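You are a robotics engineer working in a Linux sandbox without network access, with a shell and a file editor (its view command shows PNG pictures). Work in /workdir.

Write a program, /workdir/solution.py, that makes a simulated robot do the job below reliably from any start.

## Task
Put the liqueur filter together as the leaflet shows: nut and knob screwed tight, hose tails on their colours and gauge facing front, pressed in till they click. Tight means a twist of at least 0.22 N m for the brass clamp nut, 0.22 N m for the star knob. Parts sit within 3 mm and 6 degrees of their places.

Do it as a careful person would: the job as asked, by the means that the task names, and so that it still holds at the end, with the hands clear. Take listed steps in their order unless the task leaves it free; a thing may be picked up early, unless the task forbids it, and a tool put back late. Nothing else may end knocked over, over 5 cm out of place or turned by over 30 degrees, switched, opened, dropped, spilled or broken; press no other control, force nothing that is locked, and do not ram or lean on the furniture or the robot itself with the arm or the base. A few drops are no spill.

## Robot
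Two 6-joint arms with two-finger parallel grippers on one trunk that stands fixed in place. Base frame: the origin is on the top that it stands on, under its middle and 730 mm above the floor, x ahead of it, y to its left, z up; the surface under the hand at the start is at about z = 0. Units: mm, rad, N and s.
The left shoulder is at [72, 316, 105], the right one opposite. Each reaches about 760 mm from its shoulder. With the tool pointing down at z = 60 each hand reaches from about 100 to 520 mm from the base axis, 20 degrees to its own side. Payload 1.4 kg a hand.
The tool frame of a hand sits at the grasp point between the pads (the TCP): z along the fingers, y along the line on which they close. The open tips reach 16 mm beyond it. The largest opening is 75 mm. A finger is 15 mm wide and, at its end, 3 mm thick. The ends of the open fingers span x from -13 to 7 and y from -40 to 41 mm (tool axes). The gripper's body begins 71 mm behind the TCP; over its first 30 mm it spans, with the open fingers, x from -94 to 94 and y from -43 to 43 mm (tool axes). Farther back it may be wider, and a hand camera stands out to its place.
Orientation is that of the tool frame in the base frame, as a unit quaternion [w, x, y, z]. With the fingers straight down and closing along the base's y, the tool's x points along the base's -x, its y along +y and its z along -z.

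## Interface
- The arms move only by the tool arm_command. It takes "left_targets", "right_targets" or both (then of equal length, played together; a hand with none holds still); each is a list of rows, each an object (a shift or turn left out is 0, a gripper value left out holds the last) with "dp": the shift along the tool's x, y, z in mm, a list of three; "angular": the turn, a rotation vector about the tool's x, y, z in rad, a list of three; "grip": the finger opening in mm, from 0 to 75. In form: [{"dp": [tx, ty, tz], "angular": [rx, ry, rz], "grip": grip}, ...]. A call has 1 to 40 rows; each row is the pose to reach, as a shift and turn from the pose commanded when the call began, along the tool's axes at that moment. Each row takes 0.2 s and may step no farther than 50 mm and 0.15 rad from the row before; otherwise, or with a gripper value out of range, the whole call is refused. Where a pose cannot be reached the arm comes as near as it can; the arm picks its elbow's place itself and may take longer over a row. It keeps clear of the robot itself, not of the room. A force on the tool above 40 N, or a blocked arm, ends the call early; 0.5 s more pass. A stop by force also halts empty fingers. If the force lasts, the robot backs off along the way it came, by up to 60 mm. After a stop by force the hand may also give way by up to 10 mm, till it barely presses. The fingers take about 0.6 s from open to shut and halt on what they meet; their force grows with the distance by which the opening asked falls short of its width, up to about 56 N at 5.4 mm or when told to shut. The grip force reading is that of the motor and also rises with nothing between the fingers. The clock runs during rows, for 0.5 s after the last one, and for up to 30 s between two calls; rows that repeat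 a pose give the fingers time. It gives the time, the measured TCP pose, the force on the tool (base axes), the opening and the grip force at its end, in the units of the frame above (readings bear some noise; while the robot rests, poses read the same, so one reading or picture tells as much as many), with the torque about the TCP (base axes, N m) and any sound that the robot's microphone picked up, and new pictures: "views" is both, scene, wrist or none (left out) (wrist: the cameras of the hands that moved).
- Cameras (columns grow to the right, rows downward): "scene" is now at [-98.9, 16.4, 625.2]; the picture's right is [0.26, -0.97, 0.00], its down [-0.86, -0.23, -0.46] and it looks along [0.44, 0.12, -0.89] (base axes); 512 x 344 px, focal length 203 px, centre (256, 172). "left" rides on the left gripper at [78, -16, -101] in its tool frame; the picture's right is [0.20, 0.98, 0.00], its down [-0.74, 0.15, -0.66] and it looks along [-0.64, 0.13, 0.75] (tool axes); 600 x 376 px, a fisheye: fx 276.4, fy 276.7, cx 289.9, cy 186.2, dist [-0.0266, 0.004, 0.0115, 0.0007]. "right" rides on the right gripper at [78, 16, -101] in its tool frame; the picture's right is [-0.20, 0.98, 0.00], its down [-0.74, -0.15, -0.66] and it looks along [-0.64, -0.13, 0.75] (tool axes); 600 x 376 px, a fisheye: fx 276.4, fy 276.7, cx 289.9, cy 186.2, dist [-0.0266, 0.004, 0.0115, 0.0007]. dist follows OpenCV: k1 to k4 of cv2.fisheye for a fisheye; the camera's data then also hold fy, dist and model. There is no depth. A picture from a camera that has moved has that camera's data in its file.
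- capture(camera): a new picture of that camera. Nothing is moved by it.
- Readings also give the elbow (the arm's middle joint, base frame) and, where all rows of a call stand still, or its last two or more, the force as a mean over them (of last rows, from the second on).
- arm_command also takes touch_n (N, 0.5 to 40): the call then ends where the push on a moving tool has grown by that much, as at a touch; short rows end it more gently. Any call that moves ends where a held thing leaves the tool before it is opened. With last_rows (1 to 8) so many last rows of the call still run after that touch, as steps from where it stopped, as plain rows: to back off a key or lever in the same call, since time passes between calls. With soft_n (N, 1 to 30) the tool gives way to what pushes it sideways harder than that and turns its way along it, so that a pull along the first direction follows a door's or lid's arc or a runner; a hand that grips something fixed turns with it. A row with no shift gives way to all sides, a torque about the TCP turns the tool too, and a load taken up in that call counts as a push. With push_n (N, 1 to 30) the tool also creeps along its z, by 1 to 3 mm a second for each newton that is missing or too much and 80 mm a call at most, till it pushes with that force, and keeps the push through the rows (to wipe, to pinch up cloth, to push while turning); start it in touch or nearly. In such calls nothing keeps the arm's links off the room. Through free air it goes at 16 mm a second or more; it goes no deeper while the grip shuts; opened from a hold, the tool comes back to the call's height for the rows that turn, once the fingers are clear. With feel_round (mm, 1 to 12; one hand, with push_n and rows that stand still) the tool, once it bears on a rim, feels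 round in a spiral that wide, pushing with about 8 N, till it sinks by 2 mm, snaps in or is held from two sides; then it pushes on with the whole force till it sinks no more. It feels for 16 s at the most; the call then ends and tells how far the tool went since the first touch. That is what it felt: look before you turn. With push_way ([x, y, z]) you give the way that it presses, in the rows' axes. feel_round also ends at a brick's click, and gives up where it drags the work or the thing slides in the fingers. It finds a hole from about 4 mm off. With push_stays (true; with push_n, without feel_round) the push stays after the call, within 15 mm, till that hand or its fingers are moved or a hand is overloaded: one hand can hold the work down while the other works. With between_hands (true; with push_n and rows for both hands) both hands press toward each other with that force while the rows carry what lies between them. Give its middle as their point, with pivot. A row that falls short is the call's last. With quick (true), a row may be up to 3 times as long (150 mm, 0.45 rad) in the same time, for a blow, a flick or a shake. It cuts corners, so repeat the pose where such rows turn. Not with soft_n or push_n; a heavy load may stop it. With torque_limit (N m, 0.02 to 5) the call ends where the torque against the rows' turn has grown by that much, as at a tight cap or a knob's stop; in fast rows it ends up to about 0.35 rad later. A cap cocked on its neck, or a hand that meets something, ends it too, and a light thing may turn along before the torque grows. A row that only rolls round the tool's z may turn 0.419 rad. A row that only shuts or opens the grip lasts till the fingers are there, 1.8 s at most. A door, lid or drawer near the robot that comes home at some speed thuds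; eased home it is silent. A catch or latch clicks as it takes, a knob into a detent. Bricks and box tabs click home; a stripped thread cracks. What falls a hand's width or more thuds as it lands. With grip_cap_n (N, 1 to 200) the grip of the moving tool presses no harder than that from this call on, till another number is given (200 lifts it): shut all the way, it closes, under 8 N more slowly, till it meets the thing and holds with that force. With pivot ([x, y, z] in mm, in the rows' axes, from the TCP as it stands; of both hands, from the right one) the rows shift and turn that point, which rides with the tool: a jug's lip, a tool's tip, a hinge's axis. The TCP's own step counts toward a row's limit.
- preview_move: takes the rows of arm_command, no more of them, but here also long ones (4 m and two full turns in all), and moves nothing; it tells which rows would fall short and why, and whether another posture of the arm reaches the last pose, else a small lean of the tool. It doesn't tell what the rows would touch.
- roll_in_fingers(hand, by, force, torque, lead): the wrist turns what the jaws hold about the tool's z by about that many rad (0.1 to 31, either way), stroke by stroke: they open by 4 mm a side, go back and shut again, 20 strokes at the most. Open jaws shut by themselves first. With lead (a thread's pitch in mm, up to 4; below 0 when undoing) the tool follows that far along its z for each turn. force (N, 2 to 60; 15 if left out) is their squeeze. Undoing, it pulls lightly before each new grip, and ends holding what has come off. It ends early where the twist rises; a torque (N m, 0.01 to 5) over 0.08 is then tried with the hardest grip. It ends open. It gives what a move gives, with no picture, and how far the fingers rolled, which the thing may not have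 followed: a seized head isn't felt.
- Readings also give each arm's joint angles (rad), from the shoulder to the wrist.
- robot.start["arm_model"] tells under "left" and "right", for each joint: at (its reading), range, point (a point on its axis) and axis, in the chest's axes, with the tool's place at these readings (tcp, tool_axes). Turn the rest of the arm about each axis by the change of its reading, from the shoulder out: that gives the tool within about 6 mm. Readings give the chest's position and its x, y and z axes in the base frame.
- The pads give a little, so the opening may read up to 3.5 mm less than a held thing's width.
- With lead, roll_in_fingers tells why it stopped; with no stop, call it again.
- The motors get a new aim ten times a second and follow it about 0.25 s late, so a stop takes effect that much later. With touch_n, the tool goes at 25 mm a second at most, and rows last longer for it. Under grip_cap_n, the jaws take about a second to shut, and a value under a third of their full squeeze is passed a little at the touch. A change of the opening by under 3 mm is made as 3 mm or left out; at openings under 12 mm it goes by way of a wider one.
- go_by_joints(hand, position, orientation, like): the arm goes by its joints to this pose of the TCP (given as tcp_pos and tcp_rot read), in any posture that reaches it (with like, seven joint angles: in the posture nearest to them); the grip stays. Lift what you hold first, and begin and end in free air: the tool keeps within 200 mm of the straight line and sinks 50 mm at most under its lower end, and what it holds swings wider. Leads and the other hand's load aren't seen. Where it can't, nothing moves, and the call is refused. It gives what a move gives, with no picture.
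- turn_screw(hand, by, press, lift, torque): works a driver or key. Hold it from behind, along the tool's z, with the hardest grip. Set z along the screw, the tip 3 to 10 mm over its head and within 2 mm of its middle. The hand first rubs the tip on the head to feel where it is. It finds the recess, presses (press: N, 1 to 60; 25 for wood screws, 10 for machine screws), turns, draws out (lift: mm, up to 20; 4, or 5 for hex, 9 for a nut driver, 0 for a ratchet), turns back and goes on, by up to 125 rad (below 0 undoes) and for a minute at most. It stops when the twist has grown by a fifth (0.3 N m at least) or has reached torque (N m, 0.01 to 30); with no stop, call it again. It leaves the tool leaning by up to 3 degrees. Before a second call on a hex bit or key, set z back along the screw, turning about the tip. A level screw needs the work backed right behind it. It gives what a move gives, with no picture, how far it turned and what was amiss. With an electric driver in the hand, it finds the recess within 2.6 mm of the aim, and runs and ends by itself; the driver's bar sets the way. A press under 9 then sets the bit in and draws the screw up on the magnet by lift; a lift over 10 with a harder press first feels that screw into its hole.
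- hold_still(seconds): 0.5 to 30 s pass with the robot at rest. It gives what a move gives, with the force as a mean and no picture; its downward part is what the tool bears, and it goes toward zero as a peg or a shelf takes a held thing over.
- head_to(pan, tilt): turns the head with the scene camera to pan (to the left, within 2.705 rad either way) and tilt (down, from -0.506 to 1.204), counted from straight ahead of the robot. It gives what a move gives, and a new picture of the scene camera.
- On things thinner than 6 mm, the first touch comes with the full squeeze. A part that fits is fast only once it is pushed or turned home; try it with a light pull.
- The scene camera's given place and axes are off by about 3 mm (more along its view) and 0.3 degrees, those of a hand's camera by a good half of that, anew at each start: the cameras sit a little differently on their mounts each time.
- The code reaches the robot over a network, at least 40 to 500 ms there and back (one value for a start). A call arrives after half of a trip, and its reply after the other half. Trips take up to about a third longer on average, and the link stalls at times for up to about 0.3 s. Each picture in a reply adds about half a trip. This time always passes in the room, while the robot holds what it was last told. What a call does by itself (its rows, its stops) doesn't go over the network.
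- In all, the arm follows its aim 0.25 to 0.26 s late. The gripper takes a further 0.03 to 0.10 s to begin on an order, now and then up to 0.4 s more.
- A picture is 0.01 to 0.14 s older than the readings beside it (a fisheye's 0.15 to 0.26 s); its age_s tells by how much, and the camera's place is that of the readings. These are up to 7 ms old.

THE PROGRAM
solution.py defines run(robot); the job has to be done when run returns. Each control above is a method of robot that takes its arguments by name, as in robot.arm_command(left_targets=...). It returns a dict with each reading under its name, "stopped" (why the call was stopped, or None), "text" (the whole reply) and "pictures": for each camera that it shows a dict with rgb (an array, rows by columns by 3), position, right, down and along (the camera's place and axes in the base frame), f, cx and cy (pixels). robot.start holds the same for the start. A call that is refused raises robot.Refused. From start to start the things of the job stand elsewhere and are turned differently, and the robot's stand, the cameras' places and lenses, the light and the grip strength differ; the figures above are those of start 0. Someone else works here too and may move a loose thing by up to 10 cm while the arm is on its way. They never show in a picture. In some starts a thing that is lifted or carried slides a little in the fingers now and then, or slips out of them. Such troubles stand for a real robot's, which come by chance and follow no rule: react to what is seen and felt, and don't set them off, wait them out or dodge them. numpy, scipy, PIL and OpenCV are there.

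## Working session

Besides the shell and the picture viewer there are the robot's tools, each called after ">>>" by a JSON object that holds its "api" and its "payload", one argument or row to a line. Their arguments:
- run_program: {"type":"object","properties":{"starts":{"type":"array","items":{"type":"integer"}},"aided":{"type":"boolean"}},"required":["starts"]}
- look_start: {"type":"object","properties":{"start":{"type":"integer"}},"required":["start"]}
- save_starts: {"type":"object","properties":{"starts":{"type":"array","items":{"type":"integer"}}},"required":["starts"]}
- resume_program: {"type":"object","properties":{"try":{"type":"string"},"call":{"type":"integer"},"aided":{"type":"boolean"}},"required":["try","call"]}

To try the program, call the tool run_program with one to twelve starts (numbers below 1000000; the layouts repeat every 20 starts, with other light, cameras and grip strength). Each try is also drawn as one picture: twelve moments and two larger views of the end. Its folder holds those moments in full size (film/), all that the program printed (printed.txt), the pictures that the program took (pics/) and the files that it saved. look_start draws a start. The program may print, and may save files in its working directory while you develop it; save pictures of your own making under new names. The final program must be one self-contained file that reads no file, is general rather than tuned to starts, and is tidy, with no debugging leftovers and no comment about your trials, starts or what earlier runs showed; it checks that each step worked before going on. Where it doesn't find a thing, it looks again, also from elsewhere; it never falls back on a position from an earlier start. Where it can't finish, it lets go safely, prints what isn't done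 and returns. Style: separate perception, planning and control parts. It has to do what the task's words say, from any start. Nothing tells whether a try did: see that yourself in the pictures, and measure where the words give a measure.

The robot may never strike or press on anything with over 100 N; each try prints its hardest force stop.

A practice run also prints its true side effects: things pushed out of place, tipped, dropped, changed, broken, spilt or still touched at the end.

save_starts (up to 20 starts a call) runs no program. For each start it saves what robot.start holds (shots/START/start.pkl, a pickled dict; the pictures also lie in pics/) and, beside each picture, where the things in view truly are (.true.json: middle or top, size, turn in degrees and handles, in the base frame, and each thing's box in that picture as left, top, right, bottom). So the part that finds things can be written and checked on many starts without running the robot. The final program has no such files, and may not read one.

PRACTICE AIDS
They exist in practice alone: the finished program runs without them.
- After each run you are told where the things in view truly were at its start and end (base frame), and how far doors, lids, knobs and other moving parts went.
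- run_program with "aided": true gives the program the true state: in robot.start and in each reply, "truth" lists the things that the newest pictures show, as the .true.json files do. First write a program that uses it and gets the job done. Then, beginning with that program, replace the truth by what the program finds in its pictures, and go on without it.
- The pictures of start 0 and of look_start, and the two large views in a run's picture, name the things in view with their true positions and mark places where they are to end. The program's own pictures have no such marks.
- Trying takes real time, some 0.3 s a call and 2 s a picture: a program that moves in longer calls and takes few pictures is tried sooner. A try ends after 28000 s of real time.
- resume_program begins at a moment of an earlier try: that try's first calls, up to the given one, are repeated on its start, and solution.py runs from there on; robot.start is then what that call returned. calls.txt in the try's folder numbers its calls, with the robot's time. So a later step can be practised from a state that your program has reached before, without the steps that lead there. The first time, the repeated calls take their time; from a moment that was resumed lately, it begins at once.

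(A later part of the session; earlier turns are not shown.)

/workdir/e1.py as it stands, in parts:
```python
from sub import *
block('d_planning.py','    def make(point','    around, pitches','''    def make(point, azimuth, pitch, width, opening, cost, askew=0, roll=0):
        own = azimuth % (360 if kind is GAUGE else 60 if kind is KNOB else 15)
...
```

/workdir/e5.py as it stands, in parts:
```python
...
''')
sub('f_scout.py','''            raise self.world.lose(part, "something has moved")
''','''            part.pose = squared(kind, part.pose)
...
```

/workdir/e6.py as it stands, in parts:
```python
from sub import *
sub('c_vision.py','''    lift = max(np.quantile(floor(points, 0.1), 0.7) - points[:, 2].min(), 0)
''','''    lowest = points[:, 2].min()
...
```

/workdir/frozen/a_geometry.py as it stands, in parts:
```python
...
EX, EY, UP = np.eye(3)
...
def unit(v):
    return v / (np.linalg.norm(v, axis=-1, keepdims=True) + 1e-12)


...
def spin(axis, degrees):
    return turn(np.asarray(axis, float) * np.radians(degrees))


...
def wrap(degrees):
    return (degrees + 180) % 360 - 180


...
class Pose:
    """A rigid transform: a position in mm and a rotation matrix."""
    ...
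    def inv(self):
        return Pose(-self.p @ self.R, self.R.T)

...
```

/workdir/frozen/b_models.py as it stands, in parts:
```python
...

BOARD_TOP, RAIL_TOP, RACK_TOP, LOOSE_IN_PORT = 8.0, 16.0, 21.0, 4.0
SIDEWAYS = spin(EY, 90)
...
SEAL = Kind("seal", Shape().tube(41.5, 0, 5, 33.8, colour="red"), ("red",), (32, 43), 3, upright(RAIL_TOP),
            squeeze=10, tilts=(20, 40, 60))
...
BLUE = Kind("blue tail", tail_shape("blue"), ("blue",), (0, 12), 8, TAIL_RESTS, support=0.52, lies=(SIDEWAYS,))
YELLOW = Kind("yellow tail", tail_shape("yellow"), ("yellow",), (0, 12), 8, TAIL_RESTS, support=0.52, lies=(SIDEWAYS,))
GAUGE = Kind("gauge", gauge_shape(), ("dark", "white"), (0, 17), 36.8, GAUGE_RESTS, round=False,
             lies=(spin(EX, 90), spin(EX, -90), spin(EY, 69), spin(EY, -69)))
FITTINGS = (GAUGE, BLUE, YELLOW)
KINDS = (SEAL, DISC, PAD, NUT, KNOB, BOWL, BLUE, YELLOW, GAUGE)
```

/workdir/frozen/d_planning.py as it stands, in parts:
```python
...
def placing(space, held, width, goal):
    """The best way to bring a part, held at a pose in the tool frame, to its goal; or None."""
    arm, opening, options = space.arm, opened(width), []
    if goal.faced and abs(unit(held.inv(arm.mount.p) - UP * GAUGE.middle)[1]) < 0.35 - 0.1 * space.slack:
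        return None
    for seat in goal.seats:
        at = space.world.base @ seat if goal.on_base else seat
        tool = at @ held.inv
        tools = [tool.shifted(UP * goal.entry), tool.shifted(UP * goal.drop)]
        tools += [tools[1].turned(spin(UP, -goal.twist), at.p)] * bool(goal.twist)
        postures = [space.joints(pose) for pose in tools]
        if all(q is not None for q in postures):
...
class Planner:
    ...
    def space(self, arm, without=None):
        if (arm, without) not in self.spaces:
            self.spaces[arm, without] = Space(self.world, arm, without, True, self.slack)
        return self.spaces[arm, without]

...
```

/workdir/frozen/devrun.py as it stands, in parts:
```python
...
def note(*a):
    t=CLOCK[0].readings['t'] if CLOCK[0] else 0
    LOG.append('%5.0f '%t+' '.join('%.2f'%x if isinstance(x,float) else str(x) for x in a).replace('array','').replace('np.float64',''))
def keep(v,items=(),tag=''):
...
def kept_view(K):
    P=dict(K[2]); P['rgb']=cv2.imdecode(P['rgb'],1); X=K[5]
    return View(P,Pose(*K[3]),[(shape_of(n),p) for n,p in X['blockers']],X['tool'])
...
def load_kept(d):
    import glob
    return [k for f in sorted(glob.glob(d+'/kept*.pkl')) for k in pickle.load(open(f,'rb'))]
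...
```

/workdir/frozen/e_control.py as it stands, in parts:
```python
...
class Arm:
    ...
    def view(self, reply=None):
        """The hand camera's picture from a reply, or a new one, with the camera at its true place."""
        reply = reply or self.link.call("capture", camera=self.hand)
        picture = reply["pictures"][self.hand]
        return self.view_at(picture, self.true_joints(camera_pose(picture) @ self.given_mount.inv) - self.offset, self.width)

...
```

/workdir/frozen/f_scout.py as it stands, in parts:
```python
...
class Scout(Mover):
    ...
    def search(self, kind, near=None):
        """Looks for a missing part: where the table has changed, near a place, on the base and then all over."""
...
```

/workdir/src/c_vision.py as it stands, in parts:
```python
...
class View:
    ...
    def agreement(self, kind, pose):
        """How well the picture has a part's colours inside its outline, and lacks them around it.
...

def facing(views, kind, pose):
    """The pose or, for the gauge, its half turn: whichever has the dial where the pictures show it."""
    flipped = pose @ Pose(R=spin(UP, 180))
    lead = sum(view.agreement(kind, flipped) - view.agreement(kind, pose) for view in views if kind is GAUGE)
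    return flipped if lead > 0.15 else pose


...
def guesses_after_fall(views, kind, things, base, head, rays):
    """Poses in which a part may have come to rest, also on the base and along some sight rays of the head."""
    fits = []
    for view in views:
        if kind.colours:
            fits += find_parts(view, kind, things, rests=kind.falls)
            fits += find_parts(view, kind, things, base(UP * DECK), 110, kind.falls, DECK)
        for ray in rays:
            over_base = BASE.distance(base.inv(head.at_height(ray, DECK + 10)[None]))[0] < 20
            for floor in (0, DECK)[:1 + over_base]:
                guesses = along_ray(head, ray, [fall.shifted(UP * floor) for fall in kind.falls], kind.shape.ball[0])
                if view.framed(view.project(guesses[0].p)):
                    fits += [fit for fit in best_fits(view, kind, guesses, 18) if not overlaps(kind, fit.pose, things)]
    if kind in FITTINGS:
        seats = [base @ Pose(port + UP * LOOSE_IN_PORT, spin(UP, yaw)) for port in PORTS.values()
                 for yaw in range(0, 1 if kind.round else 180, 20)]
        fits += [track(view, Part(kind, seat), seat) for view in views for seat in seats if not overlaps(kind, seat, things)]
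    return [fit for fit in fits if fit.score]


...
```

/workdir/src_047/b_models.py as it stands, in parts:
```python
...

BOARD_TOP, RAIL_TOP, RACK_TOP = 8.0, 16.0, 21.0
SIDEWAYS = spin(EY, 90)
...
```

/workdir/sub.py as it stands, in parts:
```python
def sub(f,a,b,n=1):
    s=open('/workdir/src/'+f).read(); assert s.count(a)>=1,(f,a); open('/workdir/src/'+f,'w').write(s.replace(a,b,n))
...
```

>>> {"api": "run_program", "payload": {
  "starts": [340,347,348,352,358,345],
  "aided": true
}}

```text
start 340: the program ran to its end; ended at 1817 s after 504 calls; force stops 0; side effects: none; picture: runs/051_start340/film.png
truly, at the start (base frame, mm): filter base middle [303.0, 155.0, 81.0], turned -98.0 degrees; drain disc middle [362.0, 519.0, 13.0], turned 88.0 degrees; filter pad middle [287.0, 522.0, 18.0], turned 88.0 degrees; drain disc middle [358.0, 430.0, 13.0], turned 88.0 degrees; filter pad middle [284.0, 432.0, 18.0], turned 88.0 degrees; drain disc middle [355.0, 340.0, 13.0], turned 88.0 degrees; filter pad middle [280.0, 343.0, 18.0], turned 88.0 degrees; drain disc middle [56.0, 467.0, 5.0], turned -107.0 degrees; bowl seal middle [322.0, -73.0, 19.0], turned 94.0 degrees; filter bowl middle [395.0, -250.0, 60.0], turned -129.0 degrees; brass clamp nut middle [209.0, 435.0, 15.0], turned 88.0 degrees; star knob middle [205.0, 345.0, 21.0], turned 88.0 degrees; blue hose tail middle [207.0, -73.0, 33.0], turned -86.0 degrees; yellow hose tail middle [211.0, -143.0, 33.0], turned -86.0 degrees; pressure gauge middle [216.0, -212.0, 44.0], turned -86.0 degrees; disc board middle [284.0, 432.0, 11.0], turned -92.0 degrees
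truly, at the end (base frame, mm): filter base middle [303.0, 155.0, 81.0], turned -98.0 degrees; drain disc middle [302.0, 155.0, 57.0], turned 35.0 degrees; filter pad middle [303.0, 156.0, 92.0], turned 20.0 degrees; drain disc middle [303.0, 156.0, 71.0], turned 37.0 degrees; filter pad middle [303.0, 156.0, 64.0], turned 46.0 degrees; drain disc middle [303.0, 155.0, 85.0], turned 46.0 degrees; filter pad middle [303.0, 155.0, 78.0], turned 45.0 degrees; drain disc middle [303.0, 155.0, 99.0], turned 64.0 degrees; bowl seal middle [302.0, 155.0, 42.0], turned 112.0 degrees; filter bowl middle [303.0, 155.0, 97.0], turned -77.0 degrees; brass clamp nut middle [303.0, 155.0, 111.0], turned -8.0 degrees; star knob middle [303.0, 155.0, 163.0], turned 54.0 degrees; blue hose tail middle [289.0, 238.0, 53.0], turned -110.0 degrees; yellow hose tail middle [268.0, 79.0, 53.0], turned 131.0 degrees; pressure gauge middle [341.0, 231.0, 64.0], turned -98.0 degrees; disc board middle [283.0, 433.0, 11.0], turned -92.0 degrees
done cpu 161

start 347: the program ran to its end; ended at 2286 s after 579 calls; force stops 0; side effects: none; picture: runs/051_start347/film.png
truly, at the start (base frame, mm): filter base middle [354.0, -78.0, 81.0], turned -91.0 degrees; drain disc middle [404.0, 320.0, 13.0], turned 87.0 degrees; filter pad middle [326.0, 279.0, 18.0], turned 90.0 degrees; drain disc middle [401.0, 189.0, 13.0], turned 90.0 degrees; filter pad middle [326.0, 189.0, 18.0], turned 90.0 degrees; drain disc middle [401.0, 99.0, 13.0], turned 90.0 degrees; filter pad middle [326.0, 99.0, 18.0], turned 90.0 degrees; drain disc middle [83.0, 155.0, 5.0], turned 173.0 degrees; bowl seal middle [385.0, -334.0, 19.0], turned 85.0 degrees; filter bowl middle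 [462.0, -463.0, 60.0], turned -1.0 degrees; brass clamp nut middle [256.0, 161.0, 15.0], turned -136.0 degrees; star knob middle [251.0, 99.0, 21.0], turned 90.0 degrees; blue hose tail middle [261.0, -241.0, 12.0], turned 127.0 degrees; yellow hose tail middle [264.0, -386.0, 33.0], turned -95.0 degrees; pressure gauge middle [204.0, -430.0, 20.0], turned -5.0 degrees; bowl board middle [349.0, -393.0, 10.0], turned -95.0 degrees
truly, at the end (base frame, mm): filter base middle [289.0, -90.0, 81.0], turned -95.0 degrees; drain disc middle [289.0, -89.0, 85.0], turned 34.0 degrees; filter pad middle [289.0, -89.0, 78.0], turned 38.0 degrees; drain disc middle [288.0, -90.0, 71.0], turned 44.0 degrees; filter pad middle [289.0, -90.0, 92.0], turned 44.0 degrees; drain disc middle [289.0, -90.0, 57.0], turned 84.0 degrees; filter pad middle [289.0, -90.0, 64.0], turned 62.0 degrees; drain disc middle [289.0, -91.0, 99.0], turned -123.0 degrees; bowl seal middle [289.0, -90.0, 42.0], turned 156.0 degrees; filter bowl middle [290.0, -89.0, 97.0], turned 84.0 degrees; brass clamp nut middle [289.0, -90.0, 111.0], turned 180.0 degrees; star knob middle [289.0, -90.0, 163.0], turned 104.0 degrees; blue hose tail middle [273.0, -8.0, 54.0], turned -125.0 degrees; yellow hose tail middle [258.0, -167.0, 53.0], turned -71.0 degrees; pressure gauge middle [324.0, -13.0, 64.0], turned -95.0 degrees; bowl board middle [349.0, -393.0, 10.0], turned -95.0 degrees
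done cpu 284

start 348: the program ran to its end; ended at 1706 s after 486 calls; force stops 0; side effects: none; picture: runs/051_start348/film.png
truly, at the start (base frame, mm): filter base middle [340.0, -209.0, 81.0], turned 3.0 degrees; drain disc middle [405.0, 234.0, 13.0], turned -83.0 degrees; filter pad middle [322.0, 201.0, 18.0], turned 89.0 degrees; drain disc middle [403.0, 113.0, 13.0], turned -66.0 degrees; filter pad middle [319.0, 111.0, 18.0], turned 89.0 degrees; drain disc middle [392.0, 19.0, 13.0], turned 89.0 degrees; filter pad middle [317.0, 21.0, 18.0], turned 89.0 degrees; drain disc middle [86.0, 149.0, 5.0], turned 27.0 degrees; bowl seal middle [368.0, -418.0, 19.0], turned 89.0 degrees; filter bowl middle [437.0, -527.0, 60.0], turned -176.0 degrees; brass clamp nut middle [244.0, 112.0, 15.0], turned 89.0 degrees; star knob middle [224.0, 8.0, 21.0], turned -33.0 degrees; blue hose tail middle [250.0, -345.0, 13.0], turned 19.0 degrees; yellow hose tail middle [252.0, -479.0, 33.0], turned -91.0 degrees; pressure gauge middle [251.0, -549.0, 44.0], turned -91.0 degrees; bowl board middle [337.0, -480.0, 10.0], turned -91.0 degrees
truly, at the end (base frame, mm): filter base middle [293.0, -142.0, 81.0], turned 1.0 degrees; drain disc middle [292.0, -142.0, 85.0], turned -131.0 degrees; drain disc middle [292.0, -142.0, 71.0], turned -83.0 degrees; filter pad middle [293.0, -142.0, 78.0], turned 37.0 degrees; drain disc middle [293.0, -142.0, 57.0], turned 74.0 degrees; filter pad middle [292.0, -142.0, 64.0], turned 57.0 degrees; drain disc middle [292.0, -142.0, 99.0], turned -39.0 degrees; bowl seal middle [293.0, -142.0, 42.0], turned 156.0 degrees; filter bowl middle [293.0, -142.0, 97.0], turned -145.0 degrees; brass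 clamp nut middle [293.0, -142.0, 111.0], turned 35.0 degrees; star knob middle [293.0, -142.0, 163.0], turned -25.0 degrees; blue hose tail middle [214.0, -168.0, 53.0], turned 61.0 degrees; yellow hose tail middle [373.0, -164.0, 53.0], turned 14.0 degrees; pressure gauge middle [212.0, -116.0, 64.0], turned 1.0 degrees; bowl board middle [339.0, -481.0, 10.0], turned -91.0 degrees; folded blue t-shirt middle [334.0, 628.0, 52.0], turned -90.0 degrees
done cpu 132

start 352: the program ran to its end; ended at 1619 s after 483 calls; force stops 0; side effects: none; picture: runs/051_start352/film.png
truly, at the start (base frame, mm): filter base middle [291.0, 104.0, 81.0], turned -77.0 degrees; drain disc middle [346.0, 524.0, 12.0], turned 87.0 degrees; filter pad middle [269.0, 472.0, 18.0], turned 91.0 degrees; drain disc middle [345.0, 383.0, 13.0], turned 91.0 degrees; filter pad middle [270.0, 382.0, 18.0], turned 91.0 degrees; drain disc middle [346.0, 293.0, 13.0], turned 91.0 degrees; filter pad middle [271.0, 292.0, 18.0], turned 91.0 degrees; drain disc middle [170.0, 509.0, 13.0], turned -26.0 degrees; bowl seal middle [343.0, -126.0, 19.0], turned 91.0 degrees; filter bowl middle [419.0, -290.0, 60.0], turned -117.0 degrees; brass clamp nut middle [195.0, 382.0, 15.0], turned 91.0 degrees; star knob middle [190.0, 277.0, 21.0], turned 20.0 degrees; blue hose tail middle [228.0, -120.0, 33.0], turned -89.0 degrees; yellow hose tail middle [229.0, -190.0, 33.0], turned -89.0 degrees; pressure gauge middle [230.0, -260.0, 44.0], turned -89.0 degrees; bowl board middle [314.0, -189.0, 10.0], turned -89.0 degrees
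truly, at the end (base frame, mm): filter base middle [291.0, 104.0, 81.0], turned -77.0 degrees; drain disc middle [291.0, 104.0, 99.0], turned -57.0 degrees; filter pad middle [290.0, 104.0, 92.0], turned 14.0 degrees; drain disc middle [291.0, 105.0, 71.0], turned 42.0 degrees; filter pad middle [290.0, 104.0, 78.0], turned 25.0 degrees; drain disc middle [291.0, 103.0, 57.0], turned 58.0 degrees; filter pad middle [291.0, 103.0, 64.0], turned 57.0 degrees; drain disc middle [292.0, 104.0, 85.0], turned -121.0 degrees; bowl seal middle [290.0, 104.0, 42.0], turned 99.0 degrees; filter bowl middle [290.0, 104.0, 97.0], turned 60.0 degrees; brass clamp nut middle [291.0, 104.0, 111.0], turned -29.0 degrees; star knob middle [291.0, 104.0, 163.0], turned -30.0 degrees; blue hose tail middle [250.0, 177.0, 53.0], turned -152.0 degrees; yellow hose tail middle [285.0, 21.0, 53.0], turned 148.0 degrees; pressure gauge middle [301.0, 188.0, 64.0], turned -77.0 degrees; disc board middle [270.0, 382.0, 11.0], turned -89.0 degrees
done cpu 176

start 358: the program ran to its end; ended at 2071 s after 618 calls; force stops 0; side effects: none; picture: runs/051_start358/film.png
truly, at the start (base frame, mm): filter base middle [348.0, -39.0, 81.0], turned -90.0 degrees; drain disc middle [409.0, 326.0, 13.0], turned 90.0 degrees; filter pad middle [334.0, 326.0, 18.0], turned 90.0 degrees; drain disc middle [409.0, 236.0, 13.0], turned 90.0 degrees; filter pad middle [334.0, 236.0, 18.0], turned 90.0 degrees; drain disc middle [406.0, 138.0, 13.0], turned -90.0 degrees; filter pad middle [335.0, 146.0, 18.0], turned 90.0 degrees; drain disc middle [174.0, 232.0, 5.0], turned -113.0 degrees; bowl seal middle [383.0, -269.0, 19.0], turned 90.0 degrees; filter bowl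 middle [456.0, -431.0, 60.0], turned 19.0 degrees; brass clamp nut middle [259.0, 235.0, 15.0], turned 90.0 degrees; star knob middle [260.0, 145.0, 21.0], turned 90.0 degrees; blue hose tail middle [280.0, -194.0, 13.0], turned 14.0 degrees; yellow hose tail middle [268.0, -331.0, 33.0], turned -90.0 degrees; pressure gauge middle [268.0, -401.0, 44.0], turned -90.0 degrees; bowl board middle [353.0, -331.0, 10.0], turned -90.0 degrees
truly, at the end (base frame, mm): filter base middle [348.0, -39.0, 81.0], turned -90.0 degrees; drain disc middle [349.0, -40.0, 85.0], turned 72.0 degrees; filter pad middle [349.0, -39.0, 78.0], turned 28.0 degrees; drain disc middle [347.0, -39.0, 57.0], turned 59.0 degrees; filter pad middle [349.0, -39.0, 64.0], turned 60.0 degrees; drain disc middle [348.0, -39.0, 71.0], turned -113.0 degrees; filter pad middle [348.0, -40.0, 92.0], turned -9.0 degrees; drain disc middle [349.0, -39.0, 99.0], turned 78.0 degrees; bowl seal middle [348.0, -40.0, 42.0], turned 122.0 degrees; filter bowl middle [349.0, -40.0, 97.0], turned 116.0 degrees; brass clamp nut middle [348.0, -39.0, 111.0], turned 101.0 degrees; star knob middle [348.0, -39.0, 163.0], turned 92.0 degrees; blue hose tail middle [325.0, 41.0, 53.0], turned 15.0 degrees; yellow hose tail middle [323.0, -119.0, 53.0], turned -90.0 degrees; pressure gauge middle [376.0, 41.0, 64.0], turned -90.0 degrees; bowl board middle [353.0, -331.0, 10.0], turned -90.0 degrees
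done cpu 200

start 345: the program ran to its end; ended at 1981 s after 555 calls; force stops 2, the hardest at 40 N; side effects: none; picture: runs/051_start345/film.png
truly, at the start (base frame, mm): filter base middle [407.0, -4.0, 81.0], turned 78.0 degrees; drain disc middle [401.0, 379.0, 13.0], turned 90.0 degrees; filter pad middle [326.0, 379.0, 18.0], turned 90.0 degrees; drain disc middle [401.0, 289.0, 13.0], turned 90.0 degrees; filter pad middle [326.0, 289.0, 18.0], turned 90.0 degrees; drain disc middle [412.0, 208.0, 13.0], turned -55.0 degrees; filter pad middle [326.0, 199.0, 18.0], turned 90.0 degrees; drain disc middle [213.0, 402.0, 12.0], turned -79.0 degrees; bowl seal middle [392.0, -238.0, 19.0], turned 86.0 degrees; filter bowl middle [446.0, -406.0, 60.0], turned -98.0 degrees; brass clamp nut middle [251.0, 289.0, 15.0], turned 90.0 degrees; star knob middle [244.0, 167.0, 21.0], turned 161.0 degrees; blue hose tail middle [274.0, -173.0, 20.0], turned 33.0 degrees; yellow hose tail middle [272.0, -292.0, 33.0], turned -94.0 degrees; pressure gauge middle [219.0, -306.0, 17.0], turned 22.0 degrees; bowl board middle [357.0, -298.0, 10.0], turned -94.0 degrees
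truly, at the end (base frame, mm): filter base middle [170.0, -20.0, 81.0], turned 49.0 degrees; drain disc middle [170.0, -19.0, 71.0], turned 2.0 degrees; filter pad middle [170.0, -20.0, 64.0], turned 3.0 degrees; drain disc middle [169.0, -20.0, 85.0], turned 39.0 degrees; filter pad middle [170.0, -20.0, 78.0], turned 4.0 degrees; drain disc middle [169.0, -19.0, 57.0], turned -94.0 degrees; filter pad middle [169.0, -20.0, 92.0], turned 34.0 degrees; drain disc middle [169.0, -20.0, 99.0], turned -44.0 degrees; bowl seal middle [169.0, -20.0, 42.0], turned 165.0 degrees; filter bowl middle [170.0, -20.0, 97.0], turned 11.0 degrees; brass clamp nut middle [170.0, -20.0, 111.0], turned -7.0 degrees; star knob middle [170.0, -20.0, 163.0], turned 142.0 degrees; blue hose tail middle [136.0, -96.0, 53.0], turned -42.0 degrees; yellow hose tail middle [240.0, 25.0, 53.0], turned -105.0 degrees; pressure gauge middle [96.0, -62.0, 64.0], turned 49.0 degrees; bowl board middle [357.0, -298.0, 10.0], turned -94.0 degrees
done cpu 238
```

```bash
cd /workdir; ./lg.sh 051; grep -E "spot|STOPPED" runs/051_start345/log.txt | cut -c1-110; grep -n -B3 -A2 "force on the tool" runs/051_start345/trace.txt runs/049_start307/trace.txt | cut -d: -f2- | cut -c1-150 | sed 's/^runs[^ ]*//'; sed -n '/    def haul/,$p;/    def squeeze/,/    def carry/p' src/e_control.py
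```

```text
== 051_start340 done cpu 161  1811 END t=1810.7
 1069 start the star knob the camera does not find the star knob
 1444 press in the gauge the gauge has moved
 1537 press in the gauge a straight move is out of reach
== 051_start345 done cpu 238  1975 END t=1975.0
 327 STOPPED  6 (left hand): the force on the tool passed its limit at 40 N (the readings are from after the stop)
 361 STOPPED  5 (left hand): the force on the tool passed its limit at 40 N (the readings are from after the stop)
 554 stack drain disc 2 the drain disc has moved
 1792 press in the blue tail the blue tail has moved
== 051_start347 done cpu 284  2280 END t=2279.6
 747 stack drain disc 4 the drain disc has moved
 784 stack drain disc 4 the fingers missed the drain disc
 x2 1771 press in the gauge the gauge has moved
== 051_start348 done cpu 132  1700 END t=1700.2
== 051_start352 done cpu 176  1614 END t=1613.7
 1383 press in the gauge the gauge did not come up with the hand
 1449 press in the blue tail the fingers missed the blue tail
== 051_start358 done cpu 200  2066 END t=2066.2
 398 stack filter pad 1 the filter pad has slid in the hand
 426 stack filter pad 1 the camera does not find the filter pad
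 x2 512 stack drain disc 2 the drain disc has moved
 1187 STOPPED  4 (right hand): the held thing left the tool
 1188 put on the bowl the right arm was stopped on its way
  258 spot [408.  -5.   0.] 78.43 [-240.   -0.    0.] 89.12
  305 spot [172.4   4.3   0. ] 49.01 [  0. -40.   0.] 3.49
  327 STOPPED stopped in row 6 (left hand): the force on the tool passed its limit at 40 N (the readings are f
  337 spot [172.7  -0.3   0. ] 49.25 [  0. -30.   0.] 3.34
  361 STOPPED stopped in row 5 (left hand): the force on the tool passed its limit at 40 N (the readings are f
  372 spot [173.8 -19.1   0. ] 49.73 [  0. -10.   0.] 0.37
 321.9 arm_ l n15  -> p[171.5  10.   74.5] w50.0 g0 F[-0.2  1.4 -0.7] T[-0.02, 0.01, -0.04]  
 200} -> p[171.7  10.1  74.5] w15.7 g60 F[ 1.6 -0.5 -0.3] T[0.16, 0.63, -0.41]  
 325.3 arm_ l n7  -> p[169.9   7.   77.3] w15.7 g59 F[ 0.7  7.5 -9.4] T[-0.04, 0.5, -0.21]  
84:83 327.1 arm_ l n8  -> p[171.3   4.1  75.3] w15.7 g60 F[ 1.6 -4.3 -1. ] T[0.17, 0.01, -0.03] stopped in row 6 (left hand): the force on the tool pa
 '1, the hardest at 40 N'}
 '1, the hardest at 40 N'}
--
 200} -> p[172.5   5.   74.9] w15.7 g59 F[ 2.  -0.1  0.5] T[0.06, 0.44, -0.24]  {'stops so far': '1, the hardest at 40 N'}
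 '1, the hardest at 40 N'}
 '1, the hardest at 40 N'}
96:95 361.4 arm_ l n5  -> p[172.8 -17.5  76.7] w15.7 g59 F[ 0.8 -3.3 -3. ] T[-0.42, -0.24, 0.01] stopped in row 5 (left hand): the force on the tool p
 '2, the hardest at 40 N'}
 '2, the hardest at 40 N'}
--
 183.9 arm_ l n25  -> p[351.6 -81.1  83.5] w50.2 g0 F[-1.   0.   0.5] T[-0.02, 0.0, 0.0]  
 200} -> p[352.5 -80.5  83.3] w15.8 g57 F[0.4 0.2 2.2] T[0.01, 0.22, -0.09]  
 187.0 arm_ l n7  -> p[352.9 -83.3  86.7] w15.8 g57 F[-3.8  8.3 -7.1] T[0.1, 0.09, 0.03]  
52:51 188.9 arm_ l n8  -> p[355.8 -88.4  84.7] w15.8 g57 F[ 1.1 -1.6 -2.1] T[-0.27, -0.11, 0.1] stopped in row 7 (left hand): the force on the tool pa
 '1, the hardest at 40 N'}
 '1, the hardest at 40 N'}
    def squeeze(self, force):
        return self.stay(grip=0, grip_cap_n=force)

    @property
    def is_full(self):
        return self.width > max(self.held_width - 8, 2)

    def holds(self):
        """Whether the load is still between the pads."""
        self.squeeze(self.load.kind.squeeze)
        return self.is_full

    def release(self, opening):
        self.stay(grip=opening)
        self.load, self.sag, self.mishaps = None, np.zeros(6), 0

    def carry(self, pose, pace, **options):
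    def haul(self, goal):
        """Draws a gripped thing over the table, taking a part of its weight."""
        pull, lift = unit(flat(goal.p - self.pose.p)) * 9, UP * 8
        self.follow([self.q], push=pull + lift)
        for _ in range(int(norm(goal.p - self.pose.p) / 35) + 2):
            rest = flat(goal.p - self.pose.p)
            if norm(rest) < 8:
                break
            stage = goal.shifted(unit(rest) * min(0, 40 - norm(rest)))
            if self.line(stage, 10, push=pull + lift, rest=1)["short"]:
                return
            note("haul", pull, self.pose.minus(stage) * DEG, self.width, self.reading("ft_force"))
            if norm(flat(stage.p - self.pose.p)) > 25:
                break
            pull = pull + 0.3 * flat(stage.p - self.pose.p)
            pull *= min(1, 24 / norm(pull))
        self.relax()
```

```bash
cd /workdir && grep -h HEARD runs/05[01]*/log.txt | awk '{$1="";print}' | sort | uniq -c; for f in runs/05[01]*/log.txt; do awk '$2=="twist"{s=s" "$3":"$5; i=$4} /STEP 1[25] /{printf "%s | idle %s ||",substr(s,length(s)-36),i; s=""} END{print ""}' $f; done; sed -n '/STEP 15/,/STEP 16/p' runs/051_start340/log.txt | sed 's/(\([0-9.]*\))/\1/g' | grep -vE " base | off " | cut -c1-120 | head -40
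```

```text
     36  HEARD snap
0.25 28.40:0.32 26.70:0.39 25.30:0.46 | idle 0.02 ||0.34 24.70:0.38 23.10:0.41 21.40:0.51 | idle 0.00 ||
0.33 24.80:0.36 23.30:0.40 22.10:0.49 | idle 0.02 ||0.33 23.40:0.42 21.80:0.45 20.00:0.47 | idle 0.04 ||
0.31 24.50:0.35 22.90:0.45 21.30:0.49 | idle -0.01 ||0.33 22.80:0.42 21.20:0.45 19.60:0.49 | idle 0.03 ||
0.31 26.70:0.37 25.20:0.41 23.70:0.54 | idle 0.00 ||0.44 19.10:0.45 17.40:0.45 15.70:0.58 | idle 0.02 ||
0.29 26.90:0.36 25.20:0.41 23.50:0.46 | idle 0.03 ||0.32 22.70:0.45 21.00:0.41 19.30:0.48 | idle -0.02 ||
0.27 20.70:0.31 19.10:0.38 17.50:0.50 | idle 0.04 ||0.37 22.70:0.43 21.20:0.45 19.60:0.47 | idle 0.00 ||
0.28 24.90:0.32 23.30:0.38 21.90:0.48 | idle 0.02 ||0.34 22.80:0.41 21.40:0.40 19.40:0.52 | idle 0.03 ||
0.20 28.80:0.37 27.40:0.38 25.90:0.48 | idle 0.03 ||0.32 23.20:0.38 21.40:0.45 19.90:0.52 | idle 0.01 ||
0.29 24.90:0.31 22.90:0.38 21.90:0.48 | idle 0.03 ||0.32 22.80:0.41 21.20:0.43 19.70:0.48 | idle 0.02 ||
0.40 21.20:0.39 19.50:0.45 18.00:0.56 | idle 0.01 ||0.35 23.20:0.42 21.50:0.42 19.70:0.46 | idle 0.01 ||
0.32 22.80:0.38 21.20:0.44 19.90:0.53 | idle 0.05 ||0.33 22.80:0.39 21.40:0.43 19.80:0.49 | idle 0.03 ||
0.28 21.40:0.40 19.80:0.45 18.20:0.50 | idle 0.04 ||0.31 20.80:0.43 19.10:0.45 17.50:0.54 | idle 0.02 ||
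 1428 STEP 15 press in the gauge t=1427.9
 1428 plan gauge [ 214.8 -215.3   44.6] right 6.67 (10, 180, 0, 0, 0.0, 0.0, 34.0) 40 stand
 1438 see gauge 0.78 0.85 1.00 [ 5.9  2.3 -4.6 -1.6 -3.1 -2.5] #159
 1444 see gauge 0.74 0.74 1.00 [  -3.2   -0.4    2.5    4.1   -2.6 -177.4] #160
 1444 TROUBLE press in the gauge the gauge has moved
 1453 located 0.78 [309.7 157.8   0.1] -97.66
 1453 plan gauge [ 217.6 -213.3   42.5] right 7.00 (-20, 0, 0, 0, 0.0, 0.0, 34.0) 40 stand
 1463 see gauge 0.88 0.84 1.00 [ 0.7 -1.4 -4.   0.1 -0.5  0.1] #161
 1468 see gauge 0.80 0.71 1.00 [-0.2  0.   3.5 -0.   0.6 -0.1] #162
 1473 at [-0.5 -0.3 -0.1  0.1  0.1  0.4]
 1475 width 17.60 28.20
 1477 load 0.88 0.49 [-0.5 -0.3 -1.5  0.   0.1 -0.2] #163
 1486 load 0.75 0.52 [ 0.4 -0.7 -0.7  1.4 -0.   0. ] #164
 1490 load 0.78 0.51 [ 0.3 -0.3 -0.3  0.5 -0.   0.1] #166
 1494 load 0.70 0.51 [-0.1  0.4  0.1 -0.4  0.  -0.2] #168
 1498 load 0.76 0.51 [ 0.  -0.2 -0.1  0.2 -0.   0.1] #170
 1498    TRUE lined gauge [-0.7 -1.2 81. ] tilt 2 yaw -135 [45.0, 117.0]
 1505 entered 10.38
 1509 pushed 10.80
 1511 load 0.75 0.51 [-0.  0.  0. -0.  0. -0.] #172
 1515 load 0.82 0.50 [-0.  -0.5 -0.   0.4 -0.   0.3] #174
 1515    TRUE lined gauge [ 1.  1. 80.] tilt 2 yaw -135 [44.0, 115.0]
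 1522 entered 4.51
 1525    TRUE let go gauge [ 0.5  0.4 -5.5] tilt 0 yaw -135 [29.0, 100.0]
 1525 seated 0.73 0.77 1.00 [ 0.2 -0.6 -2.  -0.2  0.5 -0.3] #177
 1525 plan gauge [266.9  80.5  68.7] left 2.75 (28, 90, -15, 0, 0.0, 0.0, 34.0) 64 direct
 1537 seated 0.86 0.55 1.00 [   0.9   -0.    -3.2    1.3   -0.8 -179.9] #179
 1537 TROUBLE press in the gauge a straight move is out of reach
 1547 located 0.72 [309.6 157.9   0.1] -97.74
 1547 plan gauge [269.3  75.   67.5] left 4.69 (-10, 90, 0, 0, 0.0, 0.0, 34.0) 64 stand
 1559 seated 0.79 0.65 1.00 [-0.   0.2 -1.8 -0.4  0.6 -0.9] #181
 1563 seated 0.86 0.76 1.00 [ 0.  -0.5 -3.7 -0.2  0.5  0.4] #183
 1568 at [ 0.3  0.7  0.2 -0.2 -0.   0.3]
 1570 width 44.00 27.60
 1572 load 0.84 0.83 [-2.   0.2  5.5  0.6  0.2  0.1] #184
 1586 load 0.86 0.82 [-0.4  0.3  0.3 -0.7 -0.1  0.3] #185
 1590 load 0.84 0.82 [ 0.1 -0.3 -0.   0.5  0.1  0.1] #187
 1594 load 0.84 0.82 [ 0.1  0.1 -0.  -0.1  0.1 -0.2] #189
 1594    TRUE lined gauge [-0.2 -1.4 83. ] tilt 1 yaw 75 [47.0, 118.0]
 1601 entered 3.22
```

```bash
cd /workdir && f() { awk -v a=$2 -v b=$3 '$1>=a && $1<=b' runs/051_start$1/log.txt | sed 's/(\([0-9.]*\))/\1/g' | grep -vE " base | off |rate|located" | cut -c1-125 | head -${4:-12}; echo; }; f 352 1355 1400 10; f 352 1425 1450 7; f 347 1735 1830 12; f 358 385 430 8; f 340 1060 1100 6
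```

```text
 1356 entered 3.18
 1359    TRUE let go gauge [ 0.9 -0.7 -7.3] tilt 0 yaw -62 [29.0, 100.0]
 1359 seated 0.56 0.73 1.00 [ 1.   0.8 -3.4 -0.1  0.2 -0.7] #182
 1359 plan gauge [248.8 176.9  72.2] left 1.84 (20, 90, -15, 0, 0.0, 0.0, 34.0) 64 direct
 1370 seated 0.72 0.74 1.00 [ 0.8 -0.5 -3.8 -0.4 -0.2 -0.8] #184
 1375 seated 0.68 0.79 1.00 [ 1.  -0.8 -4.3 -0.4 -0.   0.1] #186
 1380 at [-2.9  0.7  1.   0.1  0.5  0.1]
 1382 width 43.20 30.70
 1383 load 0.44 0.81 [ 1.7  1.9  1.5 -0.4  2.1 -0. ] #187
 1383 TROUBLE press in the gauge the gauge did not come up with the hand

 1426    TRUE let go gauge [ 0.4  0.6 64. ] tilt 0 yaw 0 [29.0, 100.0]
 1426 seated 0.82 0.83 1.00 [ 1.9  0.  -1.4  0.3  0.1  0.4] #196
 1426 STEP 16 press in the blue tail t=1425.9
 1426 plan blue tail [ 229.5 -121.9   33. ] left 4.15 (20, 0, 0, 0, 0.0, 0.0, 9.5) 44 direct
 1434 see blue tail 0.78 0.71 1.00 [ 2.2 -5.3 -1.8  0.  -0.1 -0. ] #197
 1440 see blue tail 0.71 0.62 1.00 [-0.1  0.9  2.2 -0.   0.2  0. ] #198
 1444 at [ 0.   0.5 -2.3  0.5  0.1  0. ]

 1736 load 0.82 0.60 [ 0.   0.3  0.3 -1.9  0.1 -0.3] #188
 1754    TRUE let go gauge [-1.2 -3.   2.4] tilt 69 yaw 14 [-16.0, 51.0]
 1754 see gauge 0.69 0.78 1.00 [-1.2 -1.7 -1.8 -2.1  1.2  0. ] #189
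 1754 plan gauge [ 428.1 -181.4   13.1] left 6.24 (-20, 0, 0, 0, 0.0, 0.0, 34.0) 40 stand
 1771 see gauge 0.84 0.80 1.00 [  4.1  -4.2  18.6 -19.2  -6.2   2.6] #190
 1771 TROUBLE press in the gauge the gauge has moved
 1786 plan gauge [ 430.8 -184.5   23.6] right 6.77 (62, 180, 0, 0, 0.0, 0.0, 34.0) 40 stand
 1799 see gauge 0.74 0.73 1.00 [ -0.7   1.  -13.7  15.6   1.3  -2. ] #191
 1799 TROUBLE press in the gauge the gauge has moved
 1810 plan gauge [ 430.9 -184.2   16.2] left 8.74 (-30, 0, 0, 0, 0.0, 0.0, 34.0) 40 stand
 1826 see gauge 0.92 0.96 1.00 [ 2.5 -6.8  1.6  0.6  1.7  2.9] #192

  398 load 0.27 0.80 [ 1.  -1.4  0.4 -0.2  0.4  0.2] #63
  398 TROUBLE stack filter pad 1 the filter pad has slid in the hand
  408 load 0.41 0.96 [ 6.2 -7.8  4.5  1.5  3.4  2.9] #64
  410 load 0.87 0.76 [ 6.   2.8  5.7 -4.3  4.   3.4] #65
  426    TRUE let go filter pad [ -4.   -0.9 -17.2] tilt 0 yaw -119 [0.0, 4.0]
  426 see filter pad 0.00 0.15 1.00 [ 3.6 -4.3  1.  -0.3 -2.4  1.6] #66
  426 TROUBLE stack filter pad 1 the camera does not find the filter pad

 1061    TRUE let go bowl [ 0.  0. 97.] tilt 0 yaw 21 [45.0, 150.0]
 1061 seated 1.00 0.58 0.85 [ 1.1 -1.1 -0.4 -0.2  0.2  0.2] #142
 1061 STEP 13 start the star knob t=1061.4
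 1061 plan star knob [204.3 343.3  20.5] left 0.32 (20, 0, 0, 0, 0.0, 0.0, 14.0) 60 direct
 1069 see star knob 0.00 0.22 1.00 [ 3.   0.2  1.7 -0.   0.   7.1] #143
 1069 TROUBLE start the star knob the camera does not find the star knob
```

```bash
cd /workdir && python3 show.py 051s340:159,160,179,143+051s352:187,198+051s347:190,191 4 320; grep -A3 "1444 at" runs/051_start352/log.txt | cut -c1-100; cat > t68.py <<'E'
import glob,re
from devrun import *
R=[]
for d in sorted(glob.glob('runs/04[789]_*')+glob.glob('runs/05*_*')):
    L=open(d+'/log.txt').read().split('\n'); KK=load_kept(d)
    for l in L:
        m=re.search(r'#(\d+)',l)
        if not m: continue
        K=KK[int(m[1])]; it=K[5]['items']
        if not it or it[0][0]!='gauge': continue
        T=[x for x in K[5]['truth'] or [] if x['name']=='pressure gauge']
        if not T or T[0].get('tilt',0)>25: continue
        pose=it[0][1]; v=kept_view(K); F=pose@Pose(R=spin(UP,180))
        if abs(wrap(pose.yaw-T[0]['yaw']))>90: pose,F=F,pose
        R.append((d[5:],int(m[1]),l.split()[1],round(unit(pose.inv(v.pose.p)-UP*36.8)[1],2),round(v.agreement(GAUGE,pose)-v.agreement(GAUGE,F),2)))
for lo,hi in((-1,-.5),(-.5,-.3),(-.3,-.15),(-.15,0),(0,.15),(.15,.3),(.3,.5),(.5,1)):
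    x=[r[4] for r in R if lo<=r[3]<hi]; print(lo,hi,len(x),x and np.round(np.percentile(x,[0,5,50,95]),2).tolist())
print([r for r in R if r[4]<-.1][:12])
E
python3 t68.py | sed 's/np.float64//g'
```

```text
 1444 at [ 0.   0.5 -2.3  0.5  0.1  0. ]
 1446 width 29.80 25.90
 1449 TROUBLE press in the blue tail the fingers missed the blue tail
 1458 located 0.82 [291.6 105.3   0.1] -77.20
-1 -0.5 164 [-0.04, 0.29, 0.37, 0.48]
-0.5 -0.3 78 [-0.03, 0.23, 0.34, 0.39]
-0.3 -0.15 16 [-0.24, 0.03, 0.25, 0.29]
-0.15 0 212 [-0.27, -0.06, -0.01, 0.02]
0 0.15 0 []
0.15 0.3 9 [0.33, 0.37, 0.43, 0.45]
0.3 0.5 13 [0.3, 0.33, 0.37, 0.38]
0.5 1 19 [0.33, 0.34, 0.37, 0.39]
[('051_start340', 160, 'see', (-0.17), -0.24), ('051_start340', 161, 'see', (-0.08), -0.21), ('051_start340', 162, 'see', (-0.12), -0.27), ('051_start340', 163, 'load', (-0.14), -0.11)]
```

View /workdir/v/a.png

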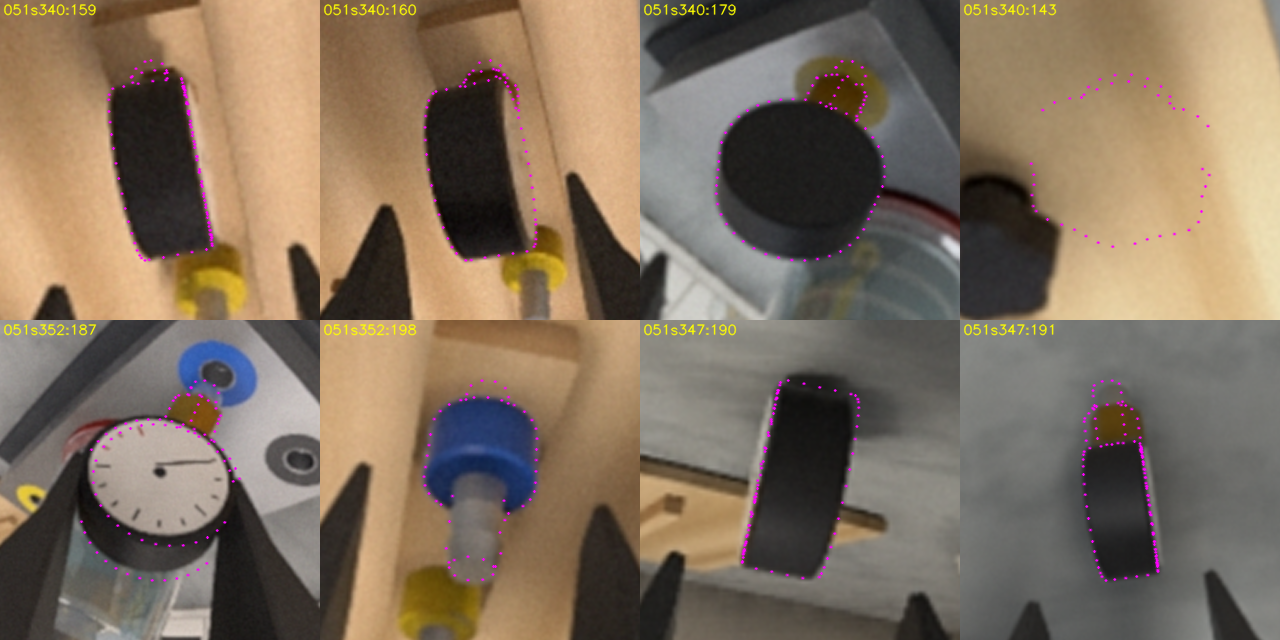

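```bash
cd /workdir && cat > e7.py <<'E'
from sub import *
sub('c_vision.py','''    """The pose or, for the gauge, its half turn: whichever has the dial where the pictures show it."""
    flipped = pose @ Pose(R=spin(UP, 180))
    lead = sum(view.agreement(kind, flipped) - view.agreement(kind, pose) for view in views if kind is GAUGE)
''','''    """The pose or, for the gauge, its half turn: whichever has the dial where views of its front or back show it."""
    flipped = pose @ Pose(R=spin(UP, 180))
    views = [view for view in views if kind is GAUGE and face_on(pose.inv(view.pose.p)) > 0.24]
    lead = sum(view.agreement(kind, flipped) - view.agreement(kind, pose) for view in views)
''')
sub('c_vision.py','def facing(','''def face_on(eye):
    """How squarely an eye, given in the gauge's frame, sees its front or its back."""
    return abs(unit(eye - UP * GAUGE.middle)[1])


def facing(''')
sub('d_planning.py',"abs(unit(held.inv(arm.mount.p) - UP * GAUGE.middle)[1]) < 0.35 - 0.1 * space.slack","face_on(held.inv(arm.mount.p)) < 0.35 - 0.07 * space.slack")
sub('b_models.py',"BOARD_TOP, RAIL_TOP, RACK_TOP, LOOSE_IN_PORT = 8.0, 16.0, 21.0, 4.0","BOARD_TOP, RAIL_TOP, RACK_TOP = 8.0, 16.0, 21.0")
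sub('b_models.py',"KINDS = (SEAL","LOOSE_IN_PORT = {GAUGE: UP * 1.0, BLUE: UP * 4.0, YELLOW: UP * 4.0}\nKINDS = (SEAL")
sub('c_vision.py',"UP * LOOSE_IN_PORT","LOOSE_IN_PORT[kind]")
sub('d_planning.py',"UP * LOOSE_IN_PORT","LOOSE_IN_PORT[part.kind]")
sub('f_scout.py',"UP * LOOSE_IN_PORT","LOOSE_IN_PORT[part.kind]")
E
python3 e7.py; grep -n "LOOSE_IN" src/*.py | wc -l; cat build.py; python3 build.py; wc solution.py; head -30 solution.py; python3 -m pyflakes solution.py 2>&1 | head; awk 'length>130' solution.py | wc -l; cat t51.py | head -50
```

```text
4
"""Joins src/*.py into one file without the development notes."""
import ast,re,sys,glob
HEAD='''"""Puts the liqueur filter together as its leaflet shows.

Geometry and models describe the robot and the parts. Perception fits those models to the cameras'
pictures. Planning chooses grasps and free ways. Control moves the soft arms. The job goes through
the leaflet's steps, checks each one and tries again where it did not work.
"""
'''
def strip(src):
    tree=ast.parse(src); drop=set()
    def dev(n):
        if isinstance(n,ast.Expr) and isinstance(n.value,ast.Call) and getattr(n.value.func,'id','') in('note','keep'): return True
        return isinstance(n,(ast.For,ast.If)) and not n.orelse and all(dev(m) for m in n.body)
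    for n in ast.walk(tree):
        if dev(n) or isinstance(n,ast.ImportFrom) and n.names[0].name=='*': drop|=set(range(n.lineno,n.end_lineno+1))
    return '\n'.join(l for i,l in enumerate(src.split('\n'),1) if i not in drop).strip('\n')
out=HEAD+'\n\n\n'.join(strip(open(f).read()) for f in sorted(glob.glob('/workdir/src/[a-g]_*.py')))+'\n'
assert not re.search(r'\b(note|keep)\(|\bDEG\b',out); compile(out,'solution.py','exec')
open(sys.argv[1] if len(sys.argv)>1 else '/workdir/solution.py','w').write(out); print(len(out.split('\n')),'lines')
2839 lines
  2838  17053 137933 solution.py
"""Puts the liqueur filter together as its leaflet shows.

Geometry and models describe the robot and the parts. Perception fits those models to the cameras'
pictures. Planning chooses grasps and free ways. Control moves the soft arms. The job goes through
the leaflet's steps, checks each one and tries again where it did not work.
"""
from copy import copy
from dataclasses import dataclass, replace
from functools import cached_property, lru_cache, partial
from itertools import islice, product, takewhile

import cv2
import numpy as np
from scipy.optimize import least_squares
from scipy.sparse.csgraph import dijkstra
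from scipy.spatial import ConvexHull, cKDTree
from scipy.spatial.transform import Rotation

# ======================================================================================
# Geometry
# ======================================================================================

EX, EY, UP = np.eye(3)
DOWN = np.diag([-1.0, 1, -1])
HANDS = ("left", "right")


def vec(*values):
    return np.array(values, float)

python3.13: No module named pyflakes
0
import devrun,re,glob; from devrun import *
def ridged(v,pose):
    z=9.8*(pose.inv(v.pose.p)[2]>5)
    pts=np.vstack([circle(r,z,60) for r in np.arange(12,25.1,.5)]); ok=v.shows(pose(pts)); pts=pts[ok]
    px,n=v.outline(pose,pts,unit(np.cross(UP,pts))); c,r=px.round().astype(int).T
    g=np.stack([G[r,c].mean(-1) for G in v.gradients],1)
    return np.abs((g*n).sum(1)).mean()/np.abs(np.cross(g,n)).mean()
R={}
for d in sorted(glob.glob('runs/04[2-6]*')):
    K=load_kept(d)[:125]; L=open(d+'/log.txt').read().split('\n')
    for l in L:
        if (' see ' in l) and '#' in l:
            i=int(l.split('#')[1].split()[0])
            if i>=len(K): break
            X=K[i][5]; nm,p=X['items'][0]
            if nm in('drain disc','filter pad'):
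                v=kept_view(K[i]); R.setdefault((nm,norm(p.p-v.pose.p)>175),[]).append(ridged(v,p.shifted(-UP*5.8*(nm[0]=='f'))))
np.set_printoptions(precision=2)
for k,v in R.items(): print(k,len(v),np.sort(v)[:5],np.median(v),np.sort(v)[-5:])
```

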